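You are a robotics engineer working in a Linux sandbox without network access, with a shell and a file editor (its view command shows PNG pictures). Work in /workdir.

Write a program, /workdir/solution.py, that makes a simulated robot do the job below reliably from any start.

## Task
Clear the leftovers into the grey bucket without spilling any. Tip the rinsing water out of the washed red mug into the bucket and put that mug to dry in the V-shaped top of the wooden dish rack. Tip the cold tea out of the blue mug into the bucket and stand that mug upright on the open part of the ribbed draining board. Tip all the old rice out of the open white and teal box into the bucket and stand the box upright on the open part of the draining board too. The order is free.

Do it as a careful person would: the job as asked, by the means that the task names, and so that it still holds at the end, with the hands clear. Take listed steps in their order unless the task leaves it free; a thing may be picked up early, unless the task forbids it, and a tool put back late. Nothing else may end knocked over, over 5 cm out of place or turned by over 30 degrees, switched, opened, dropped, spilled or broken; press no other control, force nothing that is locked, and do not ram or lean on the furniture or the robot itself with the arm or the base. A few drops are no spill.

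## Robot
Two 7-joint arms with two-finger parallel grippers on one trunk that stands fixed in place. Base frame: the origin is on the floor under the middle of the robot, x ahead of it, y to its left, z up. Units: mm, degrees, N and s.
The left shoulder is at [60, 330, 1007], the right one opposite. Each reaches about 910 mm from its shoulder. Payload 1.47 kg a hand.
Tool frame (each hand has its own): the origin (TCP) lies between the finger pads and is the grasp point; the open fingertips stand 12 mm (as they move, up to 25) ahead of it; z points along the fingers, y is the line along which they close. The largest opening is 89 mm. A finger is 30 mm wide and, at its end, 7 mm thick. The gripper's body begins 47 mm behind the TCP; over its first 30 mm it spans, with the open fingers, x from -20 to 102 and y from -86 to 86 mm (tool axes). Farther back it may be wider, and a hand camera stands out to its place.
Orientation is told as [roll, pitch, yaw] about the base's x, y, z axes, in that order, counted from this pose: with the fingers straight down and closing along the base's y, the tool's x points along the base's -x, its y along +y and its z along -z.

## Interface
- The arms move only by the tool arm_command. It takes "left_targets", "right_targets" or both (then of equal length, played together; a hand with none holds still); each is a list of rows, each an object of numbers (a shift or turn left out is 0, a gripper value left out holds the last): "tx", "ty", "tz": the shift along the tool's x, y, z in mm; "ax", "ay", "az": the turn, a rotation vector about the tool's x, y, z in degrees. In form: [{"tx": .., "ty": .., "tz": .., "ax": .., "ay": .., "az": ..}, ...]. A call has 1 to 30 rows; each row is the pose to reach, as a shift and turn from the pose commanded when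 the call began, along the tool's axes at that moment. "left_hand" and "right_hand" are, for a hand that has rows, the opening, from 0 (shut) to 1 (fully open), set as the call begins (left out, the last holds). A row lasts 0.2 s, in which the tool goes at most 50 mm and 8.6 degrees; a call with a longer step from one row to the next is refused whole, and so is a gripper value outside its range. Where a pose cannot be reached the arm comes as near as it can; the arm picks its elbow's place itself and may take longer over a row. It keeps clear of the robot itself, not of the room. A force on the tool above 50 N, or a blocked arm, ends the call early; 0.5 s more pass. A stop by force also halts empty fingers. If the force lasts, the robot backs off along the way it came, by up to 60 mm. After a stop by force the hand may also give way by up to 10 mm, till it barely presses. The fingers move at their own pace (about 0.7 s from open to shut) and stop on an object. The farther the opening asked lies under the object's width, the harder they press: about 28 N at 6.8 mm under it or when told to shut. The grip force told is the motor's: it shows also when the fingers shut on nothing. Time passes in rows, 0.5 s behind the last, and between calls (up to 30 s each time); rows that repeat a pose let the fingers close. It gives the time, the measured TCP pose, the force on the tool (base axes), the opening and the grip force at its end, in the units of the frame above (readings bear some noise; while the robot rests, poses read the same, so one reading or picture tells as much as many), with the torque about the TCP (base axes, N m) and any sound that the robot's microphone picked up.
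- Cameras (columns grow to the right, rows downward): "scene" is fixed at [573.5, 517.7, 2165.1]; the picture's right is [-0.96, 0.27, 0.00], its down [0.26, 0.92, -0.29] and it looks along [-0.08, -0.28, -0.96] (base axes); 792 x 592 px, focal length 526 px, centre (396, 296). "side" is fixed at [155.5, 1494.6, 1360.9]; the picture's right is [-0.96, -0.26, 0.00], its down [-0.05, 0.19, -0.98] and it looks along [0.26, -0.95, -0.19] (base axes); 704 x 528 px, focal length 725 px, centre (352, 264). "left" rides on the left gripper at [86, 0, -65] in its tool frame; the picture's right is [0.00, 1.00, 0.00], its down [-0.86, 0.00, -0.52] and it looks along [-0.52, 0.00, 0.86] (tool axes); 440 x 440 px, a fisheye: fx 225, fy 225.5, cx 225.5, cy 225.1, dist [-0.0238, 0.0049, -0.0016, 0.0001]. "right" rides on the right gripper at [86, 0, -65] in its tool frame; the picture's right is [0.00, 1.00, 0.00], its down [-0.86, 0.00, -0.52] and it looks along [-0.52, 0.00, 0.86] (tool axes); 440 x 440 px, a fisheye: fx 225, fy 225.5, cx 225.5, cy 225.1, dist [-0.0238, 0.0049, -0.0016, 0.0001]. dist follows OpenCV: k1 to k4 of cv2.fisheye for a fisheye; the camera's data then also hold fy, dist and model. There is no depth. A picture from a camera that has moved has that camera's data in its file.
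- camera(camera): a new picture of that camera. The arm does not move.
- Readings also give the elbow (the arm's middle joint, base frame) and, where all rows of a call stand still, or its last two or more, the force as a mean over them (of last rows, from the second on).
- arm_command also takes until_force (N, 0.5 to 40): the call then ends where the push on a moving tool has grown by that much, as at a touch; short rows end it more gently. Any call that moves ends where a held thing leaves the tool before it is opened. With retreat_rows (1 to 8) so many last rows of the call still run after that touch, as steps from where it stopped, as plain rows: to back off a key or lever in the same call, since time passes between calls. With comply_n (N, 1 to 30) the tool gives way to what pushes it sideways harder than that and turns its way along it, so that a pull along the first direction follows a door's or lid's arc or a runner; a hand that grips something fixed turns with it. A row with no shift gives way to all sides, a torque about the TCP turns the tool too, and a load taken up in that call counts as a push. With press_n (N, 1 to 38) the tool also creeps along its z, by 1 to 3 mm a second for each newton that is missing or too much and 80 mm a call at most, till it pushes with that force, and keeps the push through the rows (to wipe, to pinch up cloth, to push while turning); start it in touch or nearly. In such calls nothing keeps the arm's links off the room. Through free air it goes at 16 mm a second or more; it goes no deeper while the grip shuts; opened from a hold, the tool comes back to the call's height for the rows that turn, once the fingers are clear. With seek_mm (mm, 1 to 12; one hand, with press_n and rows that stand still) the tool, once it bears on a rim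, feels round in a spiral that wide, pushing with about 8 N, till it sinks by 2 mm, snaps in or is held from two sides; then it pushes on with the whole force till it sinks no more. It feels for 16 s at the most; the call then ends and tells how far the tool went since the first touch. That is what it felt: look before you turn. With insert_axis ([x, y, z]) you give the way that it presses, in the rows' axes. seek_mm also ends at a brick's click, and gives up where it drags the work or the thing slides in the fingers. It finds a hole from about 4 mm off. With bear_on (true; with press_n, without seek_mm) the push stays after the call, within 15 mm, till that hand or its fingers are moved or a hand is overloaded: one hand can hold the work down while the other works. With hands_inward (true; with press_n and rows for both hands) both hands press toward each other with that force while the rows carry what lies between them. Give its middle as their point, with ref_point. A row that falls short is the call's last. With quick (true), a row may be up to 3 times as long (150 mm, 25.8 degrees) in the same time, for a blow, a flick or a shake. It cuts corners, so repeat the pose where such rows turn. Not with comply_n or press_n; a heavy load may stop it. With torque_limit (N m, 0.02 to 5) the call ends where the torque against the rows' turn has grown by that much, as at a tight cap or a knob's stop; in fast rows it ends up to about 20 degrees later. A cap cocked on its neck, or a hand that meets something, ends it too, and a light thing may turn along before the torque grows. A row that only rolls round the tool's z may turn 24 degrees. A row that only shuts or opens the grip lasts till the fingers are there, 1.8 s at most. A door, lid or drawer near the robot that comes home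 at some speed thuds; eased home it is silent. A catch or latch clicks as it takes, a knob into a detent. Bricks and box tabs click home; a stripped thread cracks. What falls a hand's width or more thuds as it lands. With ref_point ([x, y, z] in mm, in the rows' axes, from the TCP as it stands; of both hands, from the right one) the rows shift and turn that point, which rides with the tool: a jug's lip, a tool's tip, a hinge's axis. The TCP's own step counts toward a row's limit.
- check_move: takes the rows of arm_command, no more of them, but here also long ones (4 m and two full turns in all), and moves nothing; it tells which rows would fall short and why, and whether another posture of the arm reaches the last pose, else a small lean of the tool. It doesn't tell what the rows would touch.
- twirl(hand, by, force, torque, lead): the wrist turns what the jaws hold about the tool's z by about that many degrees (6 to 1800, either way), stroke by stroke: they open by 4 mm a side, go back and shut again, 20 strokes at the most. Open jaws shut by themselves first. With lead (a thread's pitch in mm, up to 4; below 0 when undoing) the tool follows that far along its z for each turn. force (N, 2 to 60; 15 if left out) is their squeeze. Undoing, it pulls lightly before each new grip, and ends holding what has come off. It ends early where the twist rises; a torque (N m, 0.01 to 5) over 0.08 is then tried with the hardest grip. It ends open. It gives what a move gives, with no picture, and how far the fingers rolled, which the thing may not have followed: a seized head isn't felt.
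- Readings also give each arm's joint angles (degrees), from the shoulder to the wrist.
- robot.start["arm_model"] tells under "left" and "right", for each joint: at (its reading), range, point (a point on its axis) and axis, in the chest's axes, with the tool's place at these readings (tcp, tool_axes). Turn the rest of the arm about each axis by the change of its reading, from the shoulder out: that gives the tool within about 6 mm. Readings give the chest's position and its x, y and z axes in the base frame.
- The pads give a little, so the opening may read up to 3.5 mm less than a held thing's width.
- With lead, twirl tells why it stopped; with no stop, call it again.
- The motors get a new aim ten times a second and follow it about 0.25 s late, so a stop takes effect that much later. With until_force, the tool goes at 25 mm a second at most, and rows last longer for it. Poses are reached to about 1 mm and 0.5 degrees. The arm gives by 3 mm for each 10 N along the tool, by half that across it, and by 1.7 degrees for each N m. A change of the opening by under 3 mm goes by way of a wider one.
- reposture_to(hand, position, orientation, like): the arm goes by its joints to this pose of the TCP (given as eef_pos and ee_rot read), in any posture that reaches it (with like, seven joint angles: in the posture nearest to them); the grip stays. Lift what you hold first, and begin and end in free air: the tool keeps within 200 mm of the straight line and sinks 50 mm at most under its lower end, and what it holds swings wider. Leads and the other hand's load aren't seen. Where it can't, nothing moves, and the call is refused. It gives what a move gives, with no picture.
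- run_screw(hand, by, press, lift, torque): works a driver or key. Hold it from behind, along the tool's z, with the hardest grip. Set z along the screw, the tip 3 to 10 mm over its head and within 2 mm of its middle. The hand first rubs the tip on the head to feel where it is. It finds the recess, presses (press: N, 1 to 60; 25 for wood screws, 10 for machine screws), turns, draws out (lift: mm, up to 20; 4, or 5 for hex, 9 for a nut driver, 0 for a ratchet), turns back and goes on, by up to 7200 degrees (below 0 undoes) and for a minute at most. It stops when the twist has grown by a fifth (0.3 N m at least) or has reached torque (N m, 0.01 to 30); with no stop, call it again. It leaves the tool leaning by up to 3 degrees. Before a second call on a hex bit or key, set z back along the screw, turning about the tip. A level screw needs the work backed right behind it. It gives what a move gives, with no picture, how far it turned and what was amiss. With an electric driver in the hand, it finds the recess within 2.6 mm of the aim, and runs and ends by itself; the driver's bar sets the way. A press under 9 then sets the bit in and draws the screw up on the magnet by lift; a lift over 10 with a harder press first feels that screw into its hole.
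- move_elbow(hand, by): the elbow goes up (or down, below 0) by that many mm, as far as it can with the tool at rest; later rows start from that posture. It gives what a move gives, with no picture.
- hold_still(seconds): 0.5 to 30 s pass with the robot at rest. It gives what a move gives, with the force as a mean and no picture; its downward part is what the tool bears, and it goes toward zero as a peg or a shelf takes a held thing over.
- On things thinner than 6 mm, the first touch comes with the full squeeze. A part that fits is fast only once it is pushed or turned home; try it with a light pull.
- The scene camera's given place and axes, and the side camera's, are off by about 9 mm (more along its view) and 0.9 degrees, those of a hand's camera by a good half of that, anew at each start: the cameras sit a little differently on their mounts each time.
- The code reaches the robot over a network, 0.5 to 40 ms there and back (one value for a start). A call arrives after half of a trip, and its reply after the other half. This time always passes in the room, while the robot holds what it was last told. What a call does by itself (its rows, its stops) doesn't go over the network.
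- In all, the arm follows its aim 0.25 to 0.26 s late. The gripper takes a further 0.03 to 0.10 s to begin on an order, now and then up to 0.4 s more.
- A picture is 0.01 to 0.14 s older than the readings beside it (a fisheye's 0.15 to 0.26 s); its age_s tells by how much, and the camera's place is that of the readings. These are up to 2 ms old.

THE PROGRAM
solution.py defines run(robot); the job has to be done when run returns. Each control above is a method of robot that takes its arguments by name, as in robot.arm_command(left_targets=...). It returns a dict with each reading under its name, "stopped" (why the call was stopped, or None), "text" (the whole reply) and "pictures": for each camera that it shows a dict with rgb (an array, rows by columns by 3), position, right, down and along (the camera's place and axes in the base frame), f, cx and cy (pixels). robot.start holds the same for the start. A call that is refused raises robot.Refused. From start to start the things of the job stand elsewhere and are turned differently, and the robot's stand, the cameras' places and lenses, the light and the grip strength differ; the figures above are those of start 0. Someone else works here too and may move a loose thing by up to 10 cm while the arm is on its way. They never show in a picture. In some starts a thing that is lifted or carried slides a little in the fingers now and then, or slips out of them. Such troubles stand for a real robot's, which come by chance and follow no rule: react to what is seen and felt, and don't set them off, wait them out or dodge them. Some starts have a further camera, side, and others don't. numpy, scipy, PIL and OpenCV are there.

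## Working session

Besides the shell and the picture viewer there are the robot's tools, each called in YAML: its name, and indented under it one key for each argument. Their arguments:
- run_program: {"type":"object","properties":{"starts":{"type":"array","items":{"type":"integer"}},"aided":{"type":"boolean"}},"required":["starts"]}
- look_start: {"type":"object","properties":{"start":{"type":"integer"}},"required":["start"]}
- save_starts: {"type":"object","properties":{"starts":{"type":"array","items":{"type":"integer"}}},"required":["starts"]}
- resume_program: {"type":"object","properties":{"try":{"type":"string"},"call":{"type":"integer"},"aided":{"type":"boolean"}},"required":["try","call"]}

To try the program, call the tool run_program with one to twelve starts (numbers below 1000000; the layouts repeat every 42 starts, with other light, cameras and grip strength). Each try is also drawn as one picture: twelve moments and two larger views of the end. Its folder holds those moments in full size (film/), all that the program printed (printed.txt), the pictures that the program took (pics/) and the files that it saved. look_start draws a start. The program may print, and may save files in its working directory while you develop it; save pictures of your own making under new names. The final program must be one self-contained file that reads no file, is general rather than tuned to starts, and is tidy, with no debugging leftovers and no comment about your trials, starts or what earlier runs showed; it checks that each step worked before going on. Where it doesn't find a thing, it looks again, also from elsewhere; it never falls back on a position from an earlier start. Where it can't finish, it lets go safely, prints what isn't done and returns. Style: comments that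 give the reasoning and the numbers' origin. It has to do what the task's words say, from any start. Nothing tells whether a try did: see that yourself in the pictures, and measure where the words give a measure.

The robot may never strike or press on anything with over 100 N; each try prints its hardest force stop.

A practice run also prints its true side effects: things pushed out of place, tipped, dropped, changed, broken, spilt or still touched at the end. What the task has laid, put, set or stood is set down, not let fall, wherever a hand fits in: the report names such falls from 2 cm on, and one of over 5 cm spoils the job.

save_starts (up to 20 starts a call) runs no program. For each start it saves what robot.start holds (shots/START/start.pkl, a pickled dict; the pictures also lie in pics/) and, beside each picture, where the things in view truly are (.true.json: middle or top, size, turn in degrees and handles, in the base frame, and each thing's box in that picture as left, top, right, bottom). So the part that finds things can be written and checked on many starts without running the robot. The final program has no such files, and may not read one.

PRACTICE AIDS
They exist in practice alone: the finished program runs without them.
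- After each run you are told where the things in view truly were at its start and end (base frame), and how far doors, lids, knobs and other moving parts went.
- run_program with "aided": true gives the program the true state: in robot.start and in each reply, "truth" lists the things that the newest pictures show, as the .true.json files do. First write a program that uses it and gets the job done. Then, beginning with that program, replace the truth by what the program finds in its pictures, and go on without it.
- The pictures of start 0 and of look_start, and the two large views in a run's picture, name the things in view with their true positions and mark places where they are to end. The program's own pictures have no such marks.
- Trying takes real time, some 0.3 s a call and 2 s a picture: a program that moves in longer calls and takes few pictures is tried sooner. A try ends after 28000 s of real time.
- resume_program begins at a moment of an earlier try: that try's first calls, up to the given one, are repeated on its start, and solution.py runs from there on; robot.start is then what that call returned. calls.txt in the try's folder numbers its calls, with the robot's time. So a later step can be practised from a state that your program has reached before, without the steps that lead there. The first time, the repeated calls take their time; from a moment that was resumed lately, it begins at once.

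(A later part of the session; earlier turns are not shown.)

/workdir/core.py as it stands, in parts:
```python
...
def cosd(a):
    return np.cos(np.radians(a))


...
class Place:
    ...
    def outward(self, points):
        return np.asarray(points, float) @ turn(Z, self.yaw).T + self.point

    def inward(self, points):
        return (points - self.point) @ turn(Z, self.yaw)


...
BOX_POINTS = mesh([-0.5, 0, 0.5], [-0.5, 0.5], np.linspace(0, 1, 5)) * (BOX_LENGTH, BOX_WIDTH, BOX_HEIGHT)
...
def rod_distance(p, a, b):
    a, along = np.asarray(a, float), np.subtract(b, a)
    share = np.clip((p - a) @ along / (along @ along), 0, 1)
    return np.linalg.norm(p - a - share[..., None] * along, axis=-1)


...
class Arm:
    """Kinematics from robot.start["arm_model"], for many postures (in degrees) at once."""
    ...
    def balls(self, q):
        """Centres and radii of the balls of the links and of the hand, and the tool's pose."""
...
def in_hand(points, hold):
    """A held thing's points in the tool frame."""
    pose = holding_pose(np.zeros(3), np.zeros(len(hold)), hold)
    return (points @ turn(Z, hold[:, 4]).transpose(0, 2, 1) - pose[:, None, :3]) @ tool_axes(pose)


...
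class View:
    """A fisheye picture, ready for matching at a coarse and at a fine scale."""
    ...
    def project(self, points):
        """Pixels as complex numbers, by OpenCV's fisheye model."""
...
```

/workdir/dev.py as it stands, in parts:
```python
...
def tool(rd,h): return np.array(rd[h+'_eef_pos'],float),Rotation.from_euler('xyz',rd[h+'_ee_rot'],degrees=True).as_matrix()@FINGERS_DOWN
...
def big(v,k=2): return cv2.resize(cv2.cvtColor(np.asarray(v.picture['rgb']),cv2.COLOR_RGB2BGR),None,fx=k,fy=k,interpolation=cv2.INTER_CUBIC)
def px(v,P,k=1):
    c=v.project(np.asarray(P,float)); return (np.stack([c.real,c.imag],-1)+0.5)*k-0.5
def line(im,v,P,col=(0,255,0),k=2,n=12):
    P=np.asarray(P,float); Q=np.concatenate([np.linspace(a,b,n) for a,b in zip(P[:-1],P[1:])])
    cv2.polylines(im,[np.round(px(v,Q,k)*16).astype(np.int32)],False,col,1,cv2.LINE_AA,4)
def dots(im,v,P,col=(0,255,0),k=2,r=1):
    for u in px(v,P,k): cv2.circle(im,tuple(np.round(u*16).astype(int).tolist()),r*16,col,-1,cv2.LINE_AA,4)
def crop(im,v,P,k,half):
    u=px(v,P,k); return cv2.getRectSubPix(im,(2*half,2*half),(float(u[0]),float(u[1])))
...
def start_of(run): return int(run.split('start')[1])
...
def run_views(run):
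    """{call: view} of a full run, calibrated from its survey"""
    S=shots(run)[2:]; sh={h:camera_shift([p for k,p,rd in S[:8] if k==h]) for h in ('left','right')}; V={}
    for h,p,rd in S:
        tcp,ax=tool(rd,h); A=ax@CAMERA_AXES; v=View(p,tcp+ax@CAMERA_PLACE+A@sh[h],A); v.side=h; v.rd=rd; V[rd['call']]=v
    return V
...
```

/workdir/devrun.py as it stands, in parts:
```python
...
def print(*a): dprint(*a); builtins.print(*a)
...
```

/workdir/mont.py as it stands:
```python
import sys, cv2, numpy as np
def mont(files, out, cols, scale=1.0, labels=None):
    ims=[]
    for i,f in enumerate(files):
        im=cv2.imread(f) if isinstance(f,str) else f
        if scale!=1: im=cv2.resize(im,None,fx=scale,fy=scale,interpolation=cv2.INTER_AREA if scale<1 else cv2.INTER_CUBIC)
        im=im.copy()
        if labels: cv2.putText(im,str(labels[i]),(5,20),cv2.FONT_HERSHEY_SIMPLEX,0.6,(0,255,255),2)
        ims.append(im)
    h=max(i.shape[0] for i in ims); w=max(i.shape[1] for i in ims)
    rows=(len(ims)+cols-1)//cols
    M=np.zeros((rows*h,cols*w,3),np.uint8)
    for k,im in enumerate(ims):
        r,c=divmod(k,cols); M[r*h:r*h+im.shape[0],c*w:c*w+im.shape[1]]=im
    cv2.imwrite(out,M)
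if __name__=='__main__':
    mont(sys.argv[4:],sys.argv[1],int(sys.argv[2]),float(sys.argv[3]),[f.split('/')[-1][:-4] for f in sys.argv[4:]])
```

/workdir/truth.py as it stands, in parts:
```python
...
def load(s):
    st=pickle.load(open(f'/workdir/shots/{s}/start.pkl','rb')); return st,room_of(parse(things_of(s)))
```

```bash
cd /workdir; cat dev.py devrun.py build.py calls.py held.py tr.py truth.py; ls runs
```

```text
import pickle,glob,numpy as np,cv2
from truth import *
from mont import mont
np.set_printoptions(precision=1,suppress=True,linewidth=200)
def shots(run):
    """[(side, picture, readings)] of hand pictures in a run"""
    log=pickle.load(open(f'/workdir/runs/{run}/log.pkl','rb')); rd={}; out=[]
    for i,(t,k,o) in enumerate(log):
        rd.update(o)
        for h in ('left','right'):
            if h in o.get('pictures',{}): out.append((h,o['pictures'][h],dict(rd,call=i)))
    return out
def tool(rd,h): return np.array(rd[h+'_eef_pos'],float),Rotation.from_euler('xyz',rd[h+'_ee_rot'],degrees=True).as_matrix()@FINGERS_DOWN
def cam_axes(p): return np.array([p[k] for k in ('right','down','along')],float).T
def views_of(run,base='tcp',ncal=None):
    S=shots(run); sh={}
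    for h in ('left','right'):
        P=[p for k,p,rd in S if k==h and rd[h+'_grip_width']>87]
        sh[h]=camera_shift(P[:ncal])
    V=[]
    for h,p,rd in S:
        tcp,ax=tool(rd,h); A=cam_axes(p)
        v=View(p,(tcp+ax@CAMERA_PLACE if base=='tcp' else np.array(p['position']))+A@sh[h],A); v.side=h; v.rd=rd; V.append(v)
    return V,sh
def big(v,k=2): return cv2.resize(cv2.cvtColor(np.asarray(v.picture['rgb']),cv2.COLOR_RGB2BGR),None,fx=k,fy=k,interpolation=cv2.INTER_CUBIC)
def px(v,P,k=1):
    c=v.project(np.asarray(P,float)); return (np.stack([c.real,c.imag],-1)+0.5)*k-0.5
def line(im,v,P,col=(0,255,0),k=2,n=12):
    P=np.asarray(P,float); Q=np.concatenate([np.linspace(a,b,n) for a,b in zip(P[:-1],P[1:])])
    cv2.polylines(im,[np.round(px(v,Q,k)*16).astype(np.int32)],False,col,1,cv2.LINE_AA,4)
def dots(im,v,P,col=(0,255,0),k=2,r=1):
    for u in px(v,P,k): cv2.circle(im,tuple(np.round(u*16).astype(int).tolist()),r*16,col,-1,cv2.LINE_AA,4)
def crop(im,v,P,k,half):
    u=px(v,P,k); return cv2.getRectSubPix(im,(2*half,2*half),(float(u[0]),float(u[1])))
def show(v,shape,axes,origin,k=2,im=None):
    im=big(v,k) if im is None else im
    for p in shape:
        P=p.points@axes.T+origin
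        if p.normals is not None: P=P[((v.eye-P)*(p.normals@axes.T)).sum(1)>0]
        if len(P): dots(im,v,P,(0,255,0) if not p.colour else (0,255,255) if p.sign>0 else (255,0,255),k)
    return im
RUNS=[r[5:] for r in sorted(glob.glob('runs/009*'))]
def start_of(run): return int(run.split('start')[1])
import os
def all_views(extra=True):
    """[(start, room, [(picture, eye, axes, side)])], cached"""
    if not os.path.exists('v/views.pkl'):
        D=[]
        for run in RUNS:
            V,sh=views_of(run); D.append((start_of(run),[(v.picture,v.eye,v.axes,v.side) for v in V]))
        pickle.dump(D,open('v/views.pkl','wb'))
    for s,L in pickle.load(open('v/views.pkl','rb')):
        V=[]
        for p,e,a,h in L: v=View(p,e,a); v.side=h; V.append(v)
        yield s,load(s)[1],V
def run_views(run):
    """{call: view} of a full run, calibrated from its survey"""
    S=shots(run)[2:]; sh={h:camera_shift([p for k,p,rd in S[:8] if k==h]) for h in ('left','right')}; V={}
    for h,p,rd in S:
        tcp,ax=tool(rd,h); A=ax@CAMERA_AXES; v=View(p,tcp+ax@CAMERA_PLACE+A@sh[h],A); v.side=h; v.rd=rd; V[rd['call']]=v
    return V
def cmap(v):
    m=colour_maps(np.asarray(v.picture['rgb'])); C=np.array([(0,0,255),(255,0,0),(200,255,0),(0,140,200),(200,200,200),(60,0,60)])
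    return np.clip(m@C,0,255).astype(np.uint8)

import pickle,traceback
np.set_printoptions(precision=1,suppress=True,linewidth=220)
import builtins
_f=[]
def dprint(*a):
    if not _f: _f.append(open('dev.txt','w'))
    builtins.print(*a,file=_f[0],flush=True)
def print(*a): dprint(*a); builtins.print(*a)
class Logged:
    def __init__(s,robot): s._r=robot; s.start=robot.start; s.Refused=robot.Refused; s.log=[('start',None,robot.start)]; s.T={}; s.rd=dict(robot.start); s.see(robot.start)
    def see(s,o):
        used=[]
        for t in sorted(o.get('truth',[]),key=lambda t:min([np.linalg.norm(np.array(t.get('centre',[0,0,0]))-v[0]) for v in s.T.values()] or [0])):
            n=t['name']; c=np.array(t.get('centre',t.get('top',[0,0,0])))
            if n=='mug':
                n='red' if c[1]<100 and 'red' not in s.T else 'blue' if c[1]>100 and 'blue' not in s.T else min([k for k in ('red','blue') if k in s.T and k not in used] or ['red'],key=lambda k:np.linalg.norm(s.T[k][0]-c)); used.append(n)
            elif n not in('fragrant rice box','bucket','dish rack') or (n=='dish rack' and 'top' not in t): continue
            if n in s.T:
                c0,y0,t0=s.T[n]; held=any(s.rd[h+'_grip_force']>5 and np.linalg.norm(np.array(s.rd[h+'_eef_pos'])-c)<130 for h in('left','right'))
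                if not held and (np.linalg.norm(c-c0)>3 or abs(wrap(t.get('yaw',0)-y0))>4): dprint('  [moved]',len(s.log)-1,n,c0,y0,t0,'->',c,t.get('yaw'),t.get('tilt'),'L',s.rd['left_eef_pos'],'R',s.rd['right_eef_pos'])
            s.T[n]=(c,t.get('yaw',0),t.get('tilt'))
    def __getattr__(s,n):
        def f(**k):
            try: o=getattr(s._r,n)(**k)
            except s._r.Refused as e: print('REFUSED',n,e); raise
            s.log.append((n,k,o)); s.rd.update(o); s.see(o)
            if o.get('stopped') and 'as much as was asked' not in o['stopped']: dprint('  [stopped]',len(s.log)-1,n,o['stopped'])
            for l in o.get('text','').split('\n'):
                if 'sound' in l.lower() or 'heard' in l.lower() or 'microphone' in l.lower(): dprint('  [sound]',len(s.log)-1,l)
            return o
        return f
_run=run
def run(robot):
    global NOTE
    robot=Logged(robot)
    def NOTE(*a):
        dprint(len(robot.log)-1,f"t{robot.rd['time_s']:.0f}",*[f'({x.x:.1f},{x.y:.1f},{x.yaw:.1f})' if isinstance(x,Place) else f'{x:.2f}' if isinstance(x,(float,np.floating)) else x for x in a],*([robot.rd['left_grip_width'],robot.rd['right_grip_width']] if a[0] in('stage','down') else []))
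    try: _run(robot)
    except Exception: print(traceback.format_exc())
    finally: pickle.dump(robot.log,open('log.pkl','wb'))
import sys,glob
parts=[open(f).read() for f in sorted(glob.glob('/workdir/src/[a-f]_*.py'))]
src=''.join(parts)
open('/workdir/core.py','w').write(src)
if len(sys.argv)>1:
    open('/workdir/solution.py','w').write(src+('' if sys.argv[1]=='final' else open(sys.argv[1]).read()))
from dev import *
import sys
run,h,a,b=sys.argv[1],sys.argv[2],int(sys.argv[3]),int(sys.argv[4])
log=pickle.load(open(f'runs/{run}/log.pkl','rb')); rd={}; st,room=load(start_of(run)); st=log[0][2]
for t in room.things: t.place=None
arm=Arm(st,h); P=Planner(arm,room,(np.full((1,3),5000.),np.ones(1)),0)
for i,(t,k,o) in enumerate(log):
    rd.update(o)
    if a<=i<=b and t in('reposture_to','arm_command'):
        q=np.array(rd[h+'_joint angles']); c,r,_,_=arm.balls(q[None]); d=room.distance(c[0])-r; d[:4]=999
        print(i,t[:3],np.round(rd[h+'_eef_pos']).astype(int),q.round().astype(int),np.round(k['like']-q).astype(int) if t=='reposture_to' else '',f'gap {P.gaps(q[None])[0]:.0f} b{d.argmin()}:{d.min():.0f}',np.round(rd[h+'_force']).astype(int),(o.get('stopped') or '')[:70])
from dev import *
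import sys
for run in sys.argv[1:]:
    log=pickle.load(open(f'runs/{run}/log.pkl','rb')); rd={}; last=None; print(run); line_=''
    for i,(t,k,o) in enumerate(log):
        rd.update(o)
        hs=[h for h in ('left','right') if rd[h+'_grip_force']>5]
        if not hs:
            if line_: print(line_); line_=''
            last=None; continue
        h=hs[0]; tcp,ax=tool(rd,h); T=[x for x in o.get('truth',[]) if x['name'] in('mug','fragrant rice box') and np.linalg.norm(np.array(x['centre'])-tcp)<170]
        if not T or t=='camera': continue
        x=min(T,key=lambda x:np.linalg.norm(np.array(x['centre'])-tcp)); c=(np.array(x['centre'])-tcp)@ax
        if last is None: line_=f" {h[0]} {x['name'][-3:]} c{i} {c.round()} w{rd[h+'_grip_width']} f{rd[h+'_grip_force']:.0f}"; c0=last=c
        elif np.linalg.norm(c-last)>4: line_+=f" |c{i} {(c-c0).round().astype(int)} t{x['tilt']} w{rd[h+'_grip_width']:.0f} z{tcp[2]:.0f}"; last=c
from dev import *
import sys
run,h,a,b=sys.argv[1],sys.argv[2],int(sys.argv[3]),int(sys.argv[4])
log=pickle.load(open(f'runs/{run}/log.pkl','rb')); rd={}
for i,(t,k,o) in enumerate(log):
    rd.update(o)
    if a<=i<=b and t!='camera':
        tcp,ax=tool(rd,h); T=[x for x in o.get('truth',[]) if x['name'] in('mug','fragrant rice box')]
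        x=min(T,key=lambda x:np.linalg.norm(np.array(x['centre'])-tcp)) if T else None
        print(i,t[:7],rd['time_s'],tcp.round(),'w',rd[h+'_grip_width'],rd[h+'_grip_force'],'F',rd[h+'_force'],'q',np.round(rd[h+'_joint angles']).astype(int),*((x['centre'],x['tilt'],((np.array(x['centre'])-tcp)@ax).round()) if x else ()),(o.get('stopped') or '')[:60])
import pickle,json,glob,numpy as np
from core import *
def things_of(s):
    seen={}
    for f in glob.glob(f'/workdir/shots/{s}/pics/*.true.json'):
        for t in json.load(open(f))['things']: seen[(t['name'],tuple(t.get('centre',t.get('top'))))]=t
    return list(seen.values())
def parse(T):
    D={}
    for t in T:
        n=t['name']
        if n=='mug':
            c=np.array(t['centre'])-19*level(t['yaw']); D['red mug' if c[1]<100 else 'blue mug']=Place(c[0],c[1],t['yaw'],t['foot_top_z'][0])
        if n=='fragrant rice box': D['rice box']=Place(*t['centre'][:2],t['yaw'])
        if n=='bucket': D['bucket']=Place(*t['centre'][:2])
        if n=='dish rack' and 'top' in t: D['rack']=Place(*t['top'][:2],t['yaw']+90-1.7)
        if n=='draining board': D['sink']=Place(t['top'][0]-243,t['top'][1]+575)
        if n=='tap spout': D['sink']=Place(t['centre'][0]-714+302,t['centre'][1]+10+410)
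    return D
def room_of(D):
    things=[Thing('red mug','right','red',True,True),Thing('rice box','left','teal',False),Thing('blue mug','left','blue',True)]
    room=Room(things); room.sink,room.bucket,room.rack=D['sink'],D['bucket'],D['rack']
    for t in things: t.place=D[t.name]
    return room
def load(s):
    st=pickle.load(open(f'/workdir/shots/{s}/start.pkl','rb')); return st,room_of(parse(things_of(s)))
003_start10
004_start10
005_start19
006_start19
007_start19
008_start19
009_start0
009_start11
009_start12
009_start17
009_start28
009_start5
009_start7
009_start8
010_start1
010_start2
010_start3
011_start0
011_start10
011_start11
011_start12
011_start4
011_start5
011_start6
011_start7
011_start8
011_start9
```

```bash
cd /workdir; python3 calls.py 011_start9 left 95 125; echo; grep -n "tap\|spout" runs/011_start9/printed.txt | head; ls runs/011_start9; sed -n 1,200p runs/011_start9/dev.txt | cut -c1-200 | sed -n 20,60p
```

```text
95 arm [ 561 -130  981] [ 27  24  26  98 -67  43  89]  gap 26 b35:26 [0 1 0] 
96 arm [ 493 -124 1047] [ 28  11  30 105 -58  49  86]  gap 59 b41:59 [ 0 -1  0] 
97 arm [ 493 -124 1047] [ 28  11  30 105 -59  49  86]  gap 59 b41:59 [0 0 0] 
98 rep [ 506   94 1192] [ 24  -3  24  98 -50  85  94] [-12   0  11   0   0   0   0] gap 73 b39:73 [0 0 0] 
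99 rep [ 534  117 1211] [ 19   0  19  86 -33  84  98] [-20   0  20   0   0   0   0] gap 50 b39:50 [ 1 -1  0] 
100 rep [ 443 -125 1140] [ 14  11  52  89 -42  71  72] [ 1  0 -2  0  1  0 -1] gap 68 b35:68 [1 0 0] 
103 rep [ 459  103 1215] [ 20 -20  30 116 -54  73  74] [ 1  0 -1  0  0  0  0] gap 97 b18:97 [0 0 0] 
104 rep [ 397  351 1229] [ 27 -51   5 142 -67  76  78] [0 0 0 0 0 0 0] gap 134 b20:178 [1 0 0] 
105 rep [ 348  464 1088] [ 30 -80 -17 168 -78  76  80] [ 3 -1 -1  0 -1  3  1] gap 62 b35:127 [ 1  0 -1] 
108 arm [ 349  464 1088] [ 30 -80 -17 167 -78  76  81]  gap 63 b35:127 [ 0 -1  0] 
109 arm [ 405  525 1043] [  30  -67  -41  164 -101   65   89]  gap 73 b33:114 [0 1 1] 
110 arm [ 405  525 1043] [  30  -67  -40  164 -101   65   89]  gap 73 b33:114 [0 0 0] 
111 arm [ 406  526 1181] [ 34 -65 -28 146 -83  72  73]  gap 123 b39:165 [ 0  0 -1] 
112 arm [ 449  207 1182] [ 68 -66 -33 148 -73  45  51]  gap 119 b42:162 [ 0 -1 -2] 
115 arm [ 488  242 1161] [ 69 -69 -46 149 -91  37  11]  gap 111 b41:111 [ 0  0 -1] 
116 arm [ 512  257 1108] [  68  -67  -60  150 -117   26  -16]  gap 41 b33:41 [-1  1 -2] 
117 arm [ 517  240 1110] [  67  -59  -58  148 -137   22  -35]  gap 51 b31:51 [ 0 -1 -1] 
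118 arm [ 502  200 1133] [  61  -50  -44  149 -146   24  -54]  gap 35 b31:35 [-1  0 -1] 
120 arm [ 517  240 1108] [  67  -59  -58  148 -136   22  -36]  gap 49 b31:49 [-1  0 -1] 
121 arm [ 512  257 1108] [  68  -67  -60  151 -118   27  -16]  gap 42 b33:42 [1 0 0] 
122 arm [ 488  243 1163] [ 69 -69 -46 148 -90  37  10]  gap 113 b41:113 [0 0 0] 
123 arm [ 462  203 1176] [ 70 -64 -36 146 -76  44  52]  gap 122 b42:156 [-1 -1 -1] 
124 arm [ 423  -51 1176] [ 78 -13 -12 117 -68  64  93]  gap 123 b18:123 [0 1 0] 
125 arm [ 424  -50 1073] [ 75  -9 -11 127 -76  57 107]  gap 75 b42:75 [ 0  1 -1] 

calls.txt
dev.txt
film
film.png
log.pkl
pics
printed.txt
solution.py
67 t147 lying [-75.    4.6 188.5  -0.4] 0.40
71 t154 plan blue mug [ 46.   0.   4.  76. 200.] -0.22 ['take', 'lift', 'to_bucket', 'tip', 'right', 'to_board', 'stand']
75 t163 find blue mug (242.7,679.0,-57.0) 0.41 1.11
79 t174 stage lift 78.7 88.4
80 t180 stage to_bucket 78.7 88.4
82 t181 bucket (500.6,194.0,0.0) 0.36
86 t196 stage tip 78.7 88.4
91 t211 stage right 78.7 88.4
92 t215 stage to_board 78.7 88.4
94 t222 down [-0.2 -0.7  1.2] 78.7 88.4
102 t237 find blue mug (566.7,-129.5,-163.5) 0.27 1.00
102 t237 plan rice box [ 62.   0.  30. 139.   0.] -0.03 ['take', 'lift', 'to_bucket', 'tip', 'right', 'to_board', 'stand']
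107 t246 find rice box (426.5,547.6,47.2) 0.53
111 t259 stage lift 46.8 88.4
112 t263 stage to_bucket 46.8 88.4
114 t264 bucket (606.6,271.1,0.0) 0.12
118 t282 stage tip 46.8 88.4
123 t298 stage right 46.8 88.4
124 t301 stage to_board 46.8 88.4
126 t309 down [-0.2  0.8 -0.8] 46.8 88.4
132 t318 find rice box (454.8,-48.1,0.8) 0.52
The red mug is emptied and in its place.
The blue mug is emptied and in its place.
The rice box is emptied and in its place.
```

```bash
cd /workdir; python3 - <<'E'
from dev import *
log=pickle.load(open('runs/011_start9/log.pkl','rb'))
last=None
for i,(t,k,o) in enumerate(log):
    for x in o.get('truth',[]):
        if x['name']=='tap spout':
            s=str({k:v for k,v in x.items() if k not in('box','boxes')})
            if s!=last: print(i,t,s[:400])
            last=s
print(log[0][2]['arm_model']['left']['range'])
print(log[0][2]['arm_model']['right']['range'])
for x in log[0][2]['truth']: print({k:v for k,v in x.items() if k not in('box','boxes')})
E
```

```text
0 start {'name': 'tap spout', 'centre': [664.0, 40.0, 1160.0], 'handles': [[655.0, 76.0, 1192.0]], 'moves': 'turns', 'axis': [0.0, 0.03, 1.0], 'pivot': [681.0, -21.0, 1036.0], 'now': -0.0, 'shut_open': [0.0, 40.0]}
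118 arm_command {'name': 'tap spout', 'centre': [652.0, 35.0, 1160.0], 'handles': [[634.0, 68.0, 1192.0]], 'moves': 'turns', 'axis': [0.0, 0.03, 1.0], 'pivot': [681.0, -21.0, 1036.0], 'now': 13.0, 'shut_open': [0.0, 40.0]}
119 hold_still {'name': 'tap spout', 'centre': [652.0, 35.0, 1160.0], 'handles': [[634.0, 68.0, 1192.0]], 'moves': 'turns', 'axis': [0.0, 0.03, 1.0], 'pivot': [681.0, -21.0, 1036.0], 'now': 13.1, 'shut_open': [0.0, 40.0]}
[[-175.0, 175.0], [-116.0, 118.0], [-175.0, 175.0], [-3.0, 181.0], [-175.0, 175.0], [-95.0, 178.0], [-175.0, 175.0]]
[[-175.0, 175.0], [-116.0, 118.0], [-175.0, 175.0], [-3.0, 181.0], [-175.0, 175.0], [-95.0, 178.0], [-175.0, 175.0]]
{'name': 'mug', 'centre': [529.0, -52.0, 951.0], 'size': [116.0, 78.0, 95.0], 'yaw': -102.0, 'tilt': 1, 'foot_top_z': [903.0, 1000.0], 'handles': [[519.0, -104.0, 960.0]]}
{'name': 'bucket', 'centre': [497.0, 191.0, 869.0], 'size': [280.0, 276.0, 265.0], 'yaw': -90.0, 'tilt': 0, 'foot_top_z': [737.0, 1002.0]}
{'name': 'dish rack', 'top': [571.0, -411.0, 1056.0], 'size': [200.0, 340.0], 'yaw': -90.0}
{'name': 'mug', 'centre': [254.0, 663.0, 951.0], 'size': [116.0, 78.0, 95.0], 'yaw': -58.0, 'tilt': 0, 'foot_top_z': [904.0, 999.0], 'handles': [[282.0, 617.0, 959.0]]}
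{'name': 'draining board', 'top': [495.0, -115.0, 905.0], 'size': [200.0, 250.0], 'yaw': -90.0}
{'name': 'fragrant rice box', 'centre': [424.0, 544.0, 989.0], 'size': [115.0, 48.0, 170.0], 'yaw': -134.0, 'tilt': 0, 'foot_top_z': [904.0, 1074.0]}
{'name': 'bucket handle', 'centre': [365.0, 191.0, 975.0], 'handles': [[351.0, 191.0, 974.0]], 'moves': 'turns', 'axis': [0.0, -1.0, 0.0], 'pivot': [497.0, 191.0, 982.0], 'now': 93.0, 'shut_open': [93.0, -93.0]}
{'name': 'tap spout', 'centre': [664.0, 40.0, 1160.0], 'handles': [[655.0, 76.0, 1192.0]], 'moves': 'turns', 'axis': [0.0, 0.03, 1.0], 'pivot': [681.0, -21.0, 1036.0], 'now': -0.0, 'shut_open': [0.0, 40.0]}
{'name': 'tap lever', 'centre': [681.0, 59.0, 1010.0], 'handles': [[681.0, 67.0, 1042.0]], 'moves': 'turns', 'axis': [-1.0, 0.0, 0.0], 'pivot': [681.0, 49.0, 974.0], 'now': 0.0, 'shut_open': [0.0, 30.0]}
```

```bash
cd /workdir; python3 - <<'E'
from dev import *
log=pickle.load(open('runs/011_start9/log.pkl','rb'))
st=log[0][2]; arm=Arm(st,'left'); rd={}
for i,(t,k,o) in enumerate(log):
    rd.update(o)
    if 110<=i<=124:
        sp=[x['now'] for x in o.get('truth',[]) if x['name']=='tap spout']
        bx=[x for x in o.get('truth',[]) if x['name']=='fragrant rice box']
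        q=np.array(rd['left_joint angles']); c,r,_,_=arm.balls(q[None]); d=rod_distance(c[0],(681,-21,1170),(655,76,1192))-r
        print(i,t,sp,rd['left_eef_pos'],rd['left_elbow'],d.argmin(),d.min().round(),bx and (bx[0]['centre'],bx[0]['tilt']),rd['left_force'],[l for l in o.get('text','').split('\n') if 'ound' in l])
E
cat runs/011_start9/printed.txt | tail -30 | cut -c1-250
```

```text
110 arm_command [] [405.0, 525.0, 1042.7] [-141.4, 487.5, 1159.1] 33 428.0 ([423.0, 545.0, 989.0], 0) [-0.3, -0.5, -0.1] []
111 arm_command [] [406.5, 526.2, 1180.9] [-128.8, 489.4, 1174.1] 33 414.0 ([425.0, 546.0, 1127.0], 0) [0.2, 0.3, -1.4] []
112 arm_command [-0.0] [449.2, 207.0, 1181.7] [-5.3, 569.1, 1164.1] 39 220.0 ([475.0, 199.0, 1128.0], 1) [0.0, -0.6, -2.0] []
113 hold_still [-0.0] [449.1, 207.0, 1181.8] [-5.3, 569.1, 1164.1] 39 220.0 ([475.0, 199.0, 1128.0], 1) [0.4, 0.2, -1.3] []
114 camera [-0.0] [449.1, 207.0, 1181.8] [-5.3, 569.1, 1164.1] 39 220.0 ([475.0, 199.0, 1128.0], 1) [0.4, 0.2, -1.3] []
115 arm_command [-0.0] [488.2, 242.5, 1161.4] [3.1, 588.7, 1146.3] 39 225.0 ([529.0, 254.0, 1119.0], 39) [-0.2, 0.0, -1.1] []
116 arm_command [-0.0] [511.8, 257.3, 1108.1] [3.2, 588.9, 1147.0] 40 207.0 ([566.0, 276.0, 1091.0], 78) [-0.6, 0.6, -1.7] []
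117 arm_command [-0.0] [517.1, 240.4, 1109.7] [9.7, 569.0, 1183.6] 40 184.0 ([575.0, 250.0, 1121.0], 116) [0.1, -0.9, -1.2] []
118 arm_command [13.0] [502.1, 200.0, 1132.7] [-9.6, 522.4, 1225.5] 42 176.0 ([554.0, 190.0, 1162.0], 145) [-0.8, -0.1, -1.2] []
119 hold_still [13.1] [502.1, 200.4, 1132.5] [-6.9, 518.8, 1223.5] 42 177.0 ([554.0, 190.0, 1161.0], 145) [-0.1, 0.5, -0.3] []
120 arm_command [13.1] [516.9, 240.5, 1108.5] [8.4, 566.8, 1180.0] 40 185.0 ([575.0, 250.0, 1119.0], 116) [-0.6, -0.5, -0.7] []
121 arm_command [13.1] [511.5, 256.6, 1108.1] [6.7, 586.7, 1144.9] 40 207.0 ([566.0, 276.0, 1091.0], 78) [0.6, 0.5, -0.3] []
122 arm_command [13.1] [488.5, 243.1, 1162.6] [1.2, 589.1, 1144.9] 39 225.0 ([529.0, 255.0, 1120.0], 39) [0.3, 0.3, -0.3] []
123 arm_command [13.1] [462.5, 203.2, 1176.3] [4.1, 572.3, 1174.7] 39 207.0 ([488.0, 195.0, 1123.0], 1) [-0.6, -1.1, -0.6] []
124 arm_command [13.1] [422.8, -50.6, 1175.7] [67.4, 344.0, 1304.6] 40 229.0 ([450.0, -51.0, 1122.0], 0) [-0.3, 0.9, -0.3] []
The red mug is emptied and in its place.
The blue mug is emptied and in its place.
The rice box is emptied and in its place.
```

View /workdir/runs/011_start9/film.png

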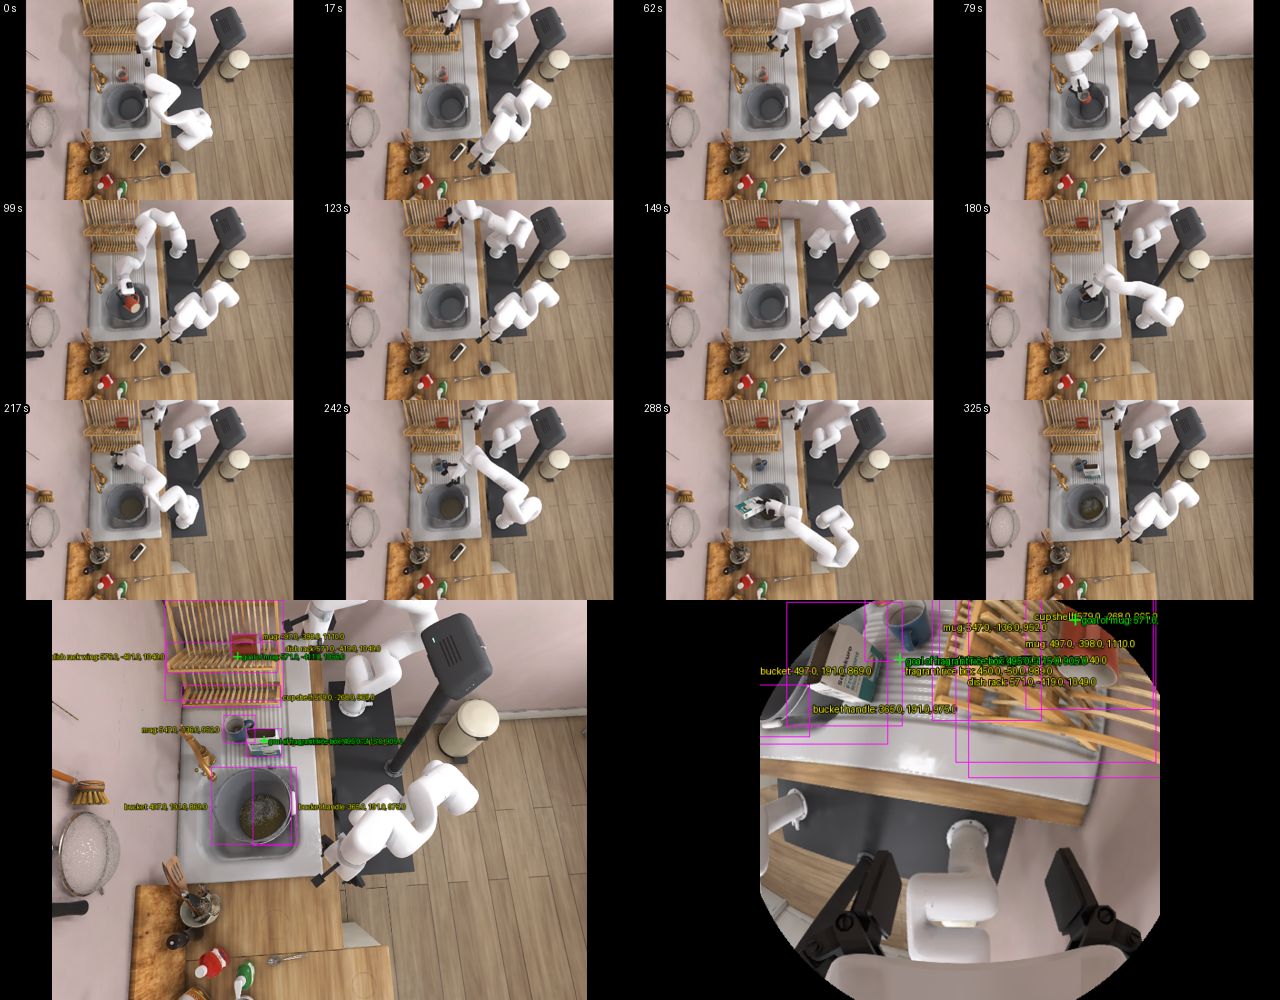

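```bash
cd /workdir; ls runs/011_start9/film; python3 - <<'E'
from dev import *
log=pickle.load(open('runs/011_start9/log.pkl','rb'))
rd={}
hold=np.array([[62,0,30,139,0.]])
for i,(t,k,o) in enumerate(log):
    rd.update(o)
    if 115<=i<=121:
        tcp,ax=tool(rd,'left'); P=in_hand(BOX_POINTS,hold)[0]@ax.T+tcp
        d=rod_distance(P,(681,-21,1170),(655,76,1192)); print(i,d.min().round(),P[d.argmin()].round(), P.mean(0).round())
print(log[118][2]['text'])
E
```

```text
00_0s.png
01_17s.png
02_62s.png
03_79s.png
04_99s.png
05_123s.png
06_149s.png
07_180s.png
08_217s.png
09_242s.png
10_288s.png
11_325s.png
115 147.0 [ 536.  160. 1169.] [ 532.  253. 1119.]
116 157.0 [ 557.  173. 1117.] [ 568.  274. 1090.]
117 152.0 [ 614.  199. 1112.] [ 577.  249. 1120.]
118 70.0 [ 642.  145. 1202.] [ 556.  189. 1160.]
119 70.0 [ 642.  144. 1202.] [ 556.  189. 1160.]
120 153.0 [ 614.  199. 1110.] [ 577.  249. 1119.]
121 156.0 [ 557.  173. 1118.] [ 568.  274. 1091.]
time_s: 281.6
left_eef_pos: [502.1, 200.0, 1132.7]
left_ee_rot: [-55.2, -79.6, 38.5]
left_force: [-0.8, -0.1, -1.2]
left_torque: [-0.02, -0.01, 0.09]
left_grip_width: 46.8
left_grip_force: 26.3
left_joint angles: [60.6, -49.6, -43.9, 149.4, -146.4, 23.8, -54.2]
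left_elbow: [-9.6, 522.4, 1225.5]
right_eef_pos: [258.3, -294.7, 1219.3]
right_ee_rot: [0.0, 15.1, -170.2]
right_force: [-0.2, 0.1, -0.6]
right_torque: [-0.01, -0.01, -0.02]
right_grip_width: 88.4
right_grip_force: 0.0
right_joint angles: [9.7, -55.0, 0.1, 119.0, 0.1, 100.9, 0.1]
right_elbow: [-147.6, -362.9, 1221.0]
left joints allow a turn about the tool's z of: [170.0, -290.0]
chest position: [0.0, 0.1, 1007.1]
chest axes: [[1.0, 0.0, 0.0], [0.0, 1.0, 0.0001], [0.0, -0.0001, 1.0]]
```

```bash
cd /workdir; python3 - <<'E'
import cv2,numpy as np
a=[cv2.imread(f'runs/011_start9/film/{f}') for f in('08_217s.png','10_288s.png','11_325s.png')]
print(a[0].shape)
cv2.imwrite('v/a.png',np.hstack([cv2.resize(x[130:400,170:440],None,fx=2,fy=2,interpolation=cv2.INTER_CUBIC) for x in a]))
E
```

```text
(400, 640, 3)
```

View /workdir/v/a.png

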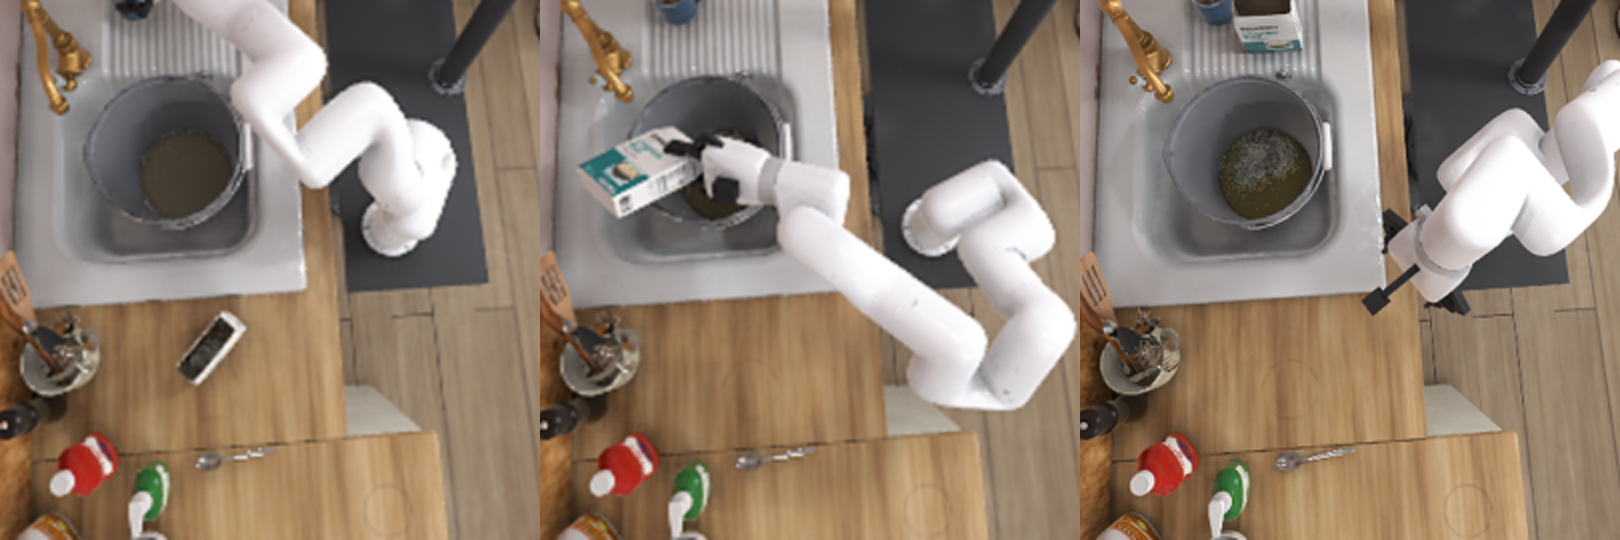

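```bash
cd /workdir; python3 - <<'E'
from dev import *
V=run_views('011_start9'); st,room=load(9)
T=room.sink.outward([402,-365,262]); ims=[]
for c,v in V.items():
    if c>117: break
    u=v.project(T); d=np.linalg.norm(T-v.eye)
    if abs(u-(225+225j))<200 and u.imag<330 and d<520 and len(ims)<8:
        im=big(v,4); line(im,v,room.sink.outward([(425,-485,0),(425,-485,305)]),k=4); line(im,v,room.sink.outward([(420,-480,270),(402,-365,262)]),k=4)
        dots(im,v,[(655,76,1192)],(0,0,255),4,3); dots(im,v,[(642,145,1202)],(255,0,0),4,3)
        im=crop(im,v,room.sink.outward([410,-400,250]),4,200); cv2.putText(im,f'{c} {v.eye.round()}',(5,20),0,.6,(0,0,0),2); ims.append(im)
print(len(ims))
while len(ims)<8: ims.append(ims[0]*0)
cv2.imwrite('v/a.png',np.vstack([np.hstack(ims[:4]),np.hstack(ims[4:])]))
E
```

```text
1
```

View /workdir/v/a.png

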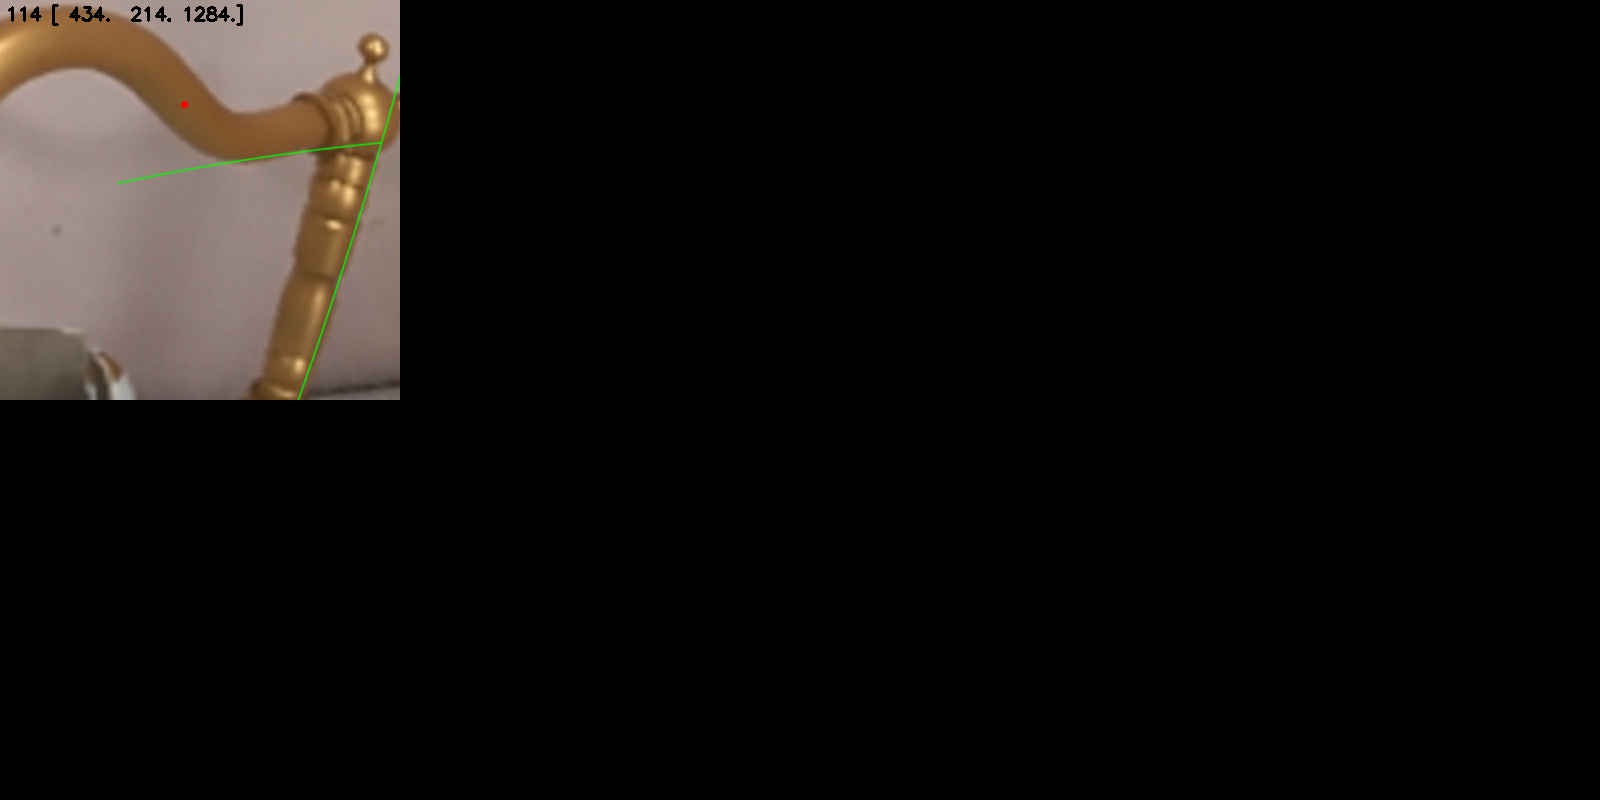

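```bash
cd /workdir; cat > mkviews.py <<'E'
from dev import *
import sys
# cache of all hand views of full runs: (run, call, side, picture, eye, axes, readings)
for run in sorted(glob.glob('runs/01*')):
    run=run[5:]
    if os.path.exists(f'v/{run}.pkl'): continue
    V=run_views(run)
    pickle.dump([(c,v.side,v.picture,v.eye,v.axes,{k:x for k,x in v.rd.items() if k not in('pictures','text','arm_model')}) for c,v in V.items()],open(f'v/{run}.pkl','wb'))
E
time python3 mkviews.py; cat >> dev.py <<'E'
def cached(run,want=None):
    """{call: view} from the cache made by mkviews.py; want(call,side,eye,axes,rd) filters"""
    V={}
    for c,h,p,e,a,rd in pickle.load(open(f'/workdir/v/{run}.pkl','rb')):
        if want is None or want(c,h,e,a,rd): v=View(p,e,a); v.side=h; v.rd=rd; v.run=run; v.call=c; V[c]=v
    return V
FULL=[r[2:-4] for r in sorted(glob.glob('v/01*.pkl'))]
def sheet(ims,n,f='v/a.png'):
    ims=list(ims)
    while len(ims)%n: ims.append(ims[0]*0)
    cv2.imwrite(f,np.vstack([np.hstack(ims[i:i+n]) for i in range(0,len(ims),n)]))
def label(im,s,y=16): cv2.putText(im,s,(3,y),0,.5,(0,0,0),3,cv2.LINE_AA); cv2.putText(im,s,(3,y),0,.5,(255,255,255),1,cv2.LINE_AA); return im
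E
python3 - <<'E'
from dev import *
ims=[];seen=[]
for run in FULL:
    if run=='011_start9': continue
    st,room=load(start_of(run)); T=room.sink.outward([395,-370,280])
    def want(c,h,e,a,rd):
        d=(T-e)@a; return d[2]/np.linalg.norm(d)>cosd(48) and d[1]/d[2]<0.3 and np.linalg.norm(d)<650
    for c,v in cached(run,want).items():
        e=room.sink.inward(v.eye)
        if any(np.linalg.norm(e-s)<110 for s in seen): continue
        seen.append(e); k=np.linalg.norm(T-v.eye)/150
        im=big(v,k); line(im,v,room.sink.outward([(425,-485,0),(425,-485,305)]),k=k); line(im,v,room.sink.outward([(420,-480,270),(402,-365,262)]),k=k)
        ims.append(label(crop(im,v,T,k,200),f'{run[4:]} {c} {e.round()}'))
print(len(ims)); sheet(ims[:12],4)
E
```

```text
2
real	1m42.687s
user	1m2.126s
sys	0m3.118s
```

View /workdir/v/a.png

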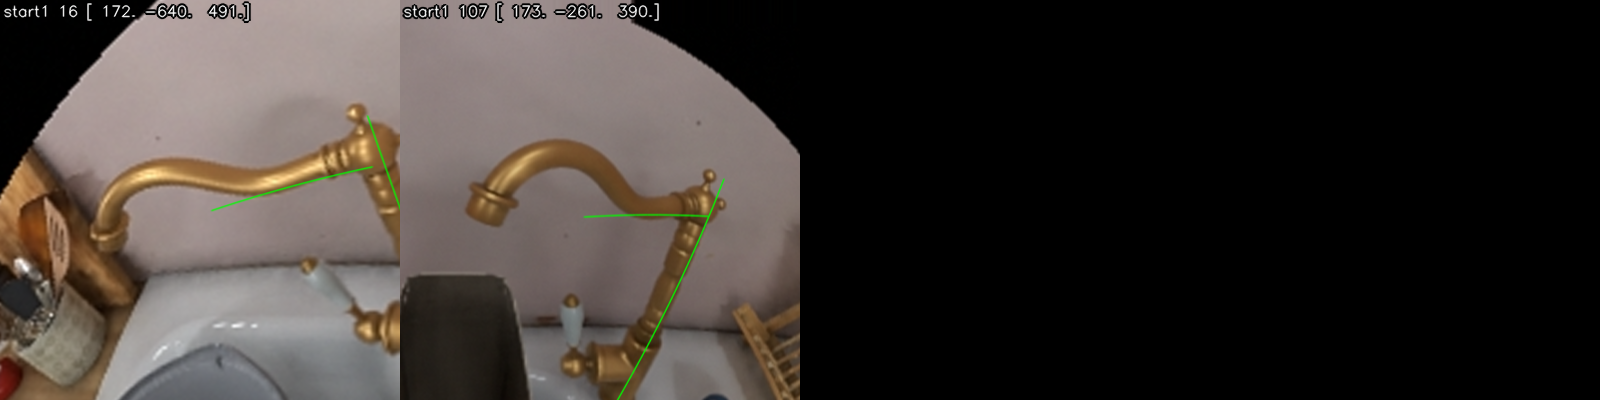

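```bash
cd /workdir; cat >> dev.py <<'E'
from scipy.optimize import least_squares
def tri(obs,x0):
    """obs: [(view, pixel x, pixel y)] in native pixels"""
    def f(x): return np.concatenate([px(v,np.array(x))-(a,b) for v,a,b in obs])
    r=least_squares(f,np.array(x0,float),diff_step=1e-3); return r.x,r.fun
E
python3 - <<'E'
from dev import *
st,room=load(1); V=cached('010_start1',lambda c,*a:c in(16,107)); T=room.sink.outward([395,-370,280])
def nat(v,a,b):
    k=np.linalg.norm(T-v.eye)/150; u=px(v,T,k)+(a-199.5,b-199.5); return (v,*((u+.5)/k-.5))
for n,a,b in (('nozzle',(110,240),(87,206)),('ball',(356,112),(310,175)),('knob',(309,265),(171,300)),('hub',(372,150),(303,203)),('dip',(250,181),(240,205))):
    x,f=tri([nat(V[16],*a),nat(V[107],*b)],T); print(n,room.sink.inward(x),f)
ims=[]
for v in V.values():
    k=np.linalg.norm(T-v.eye)/150; im=big(v,k)
    line(im,v,room.sink.outward([(428,-480,272),(412,-420,276),(392,-345,312),(378,-295,275)]),k=k)
    ims.append(crop(im,v,T,k,200))
sheet(ims,2)
E
```

```text
nozzle [ 373.6 -295.5  281.2] [-0.7 -1.1  0.1  0.7]
ball [ 430.7 -475.5  303. ] [ 0.1  0.4  0.  -0.4]
knob [ 431.9 -386.4  158.9] [ 0.1  0.5 -0.1 -0.4]
hub [ 429.1 -478.   276. ] [-0.1 -0.3  0.   0.3]
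dip [ 404.9 -405.3  276.8] [ 0.6  1.5 -0.1 -1.2]
```

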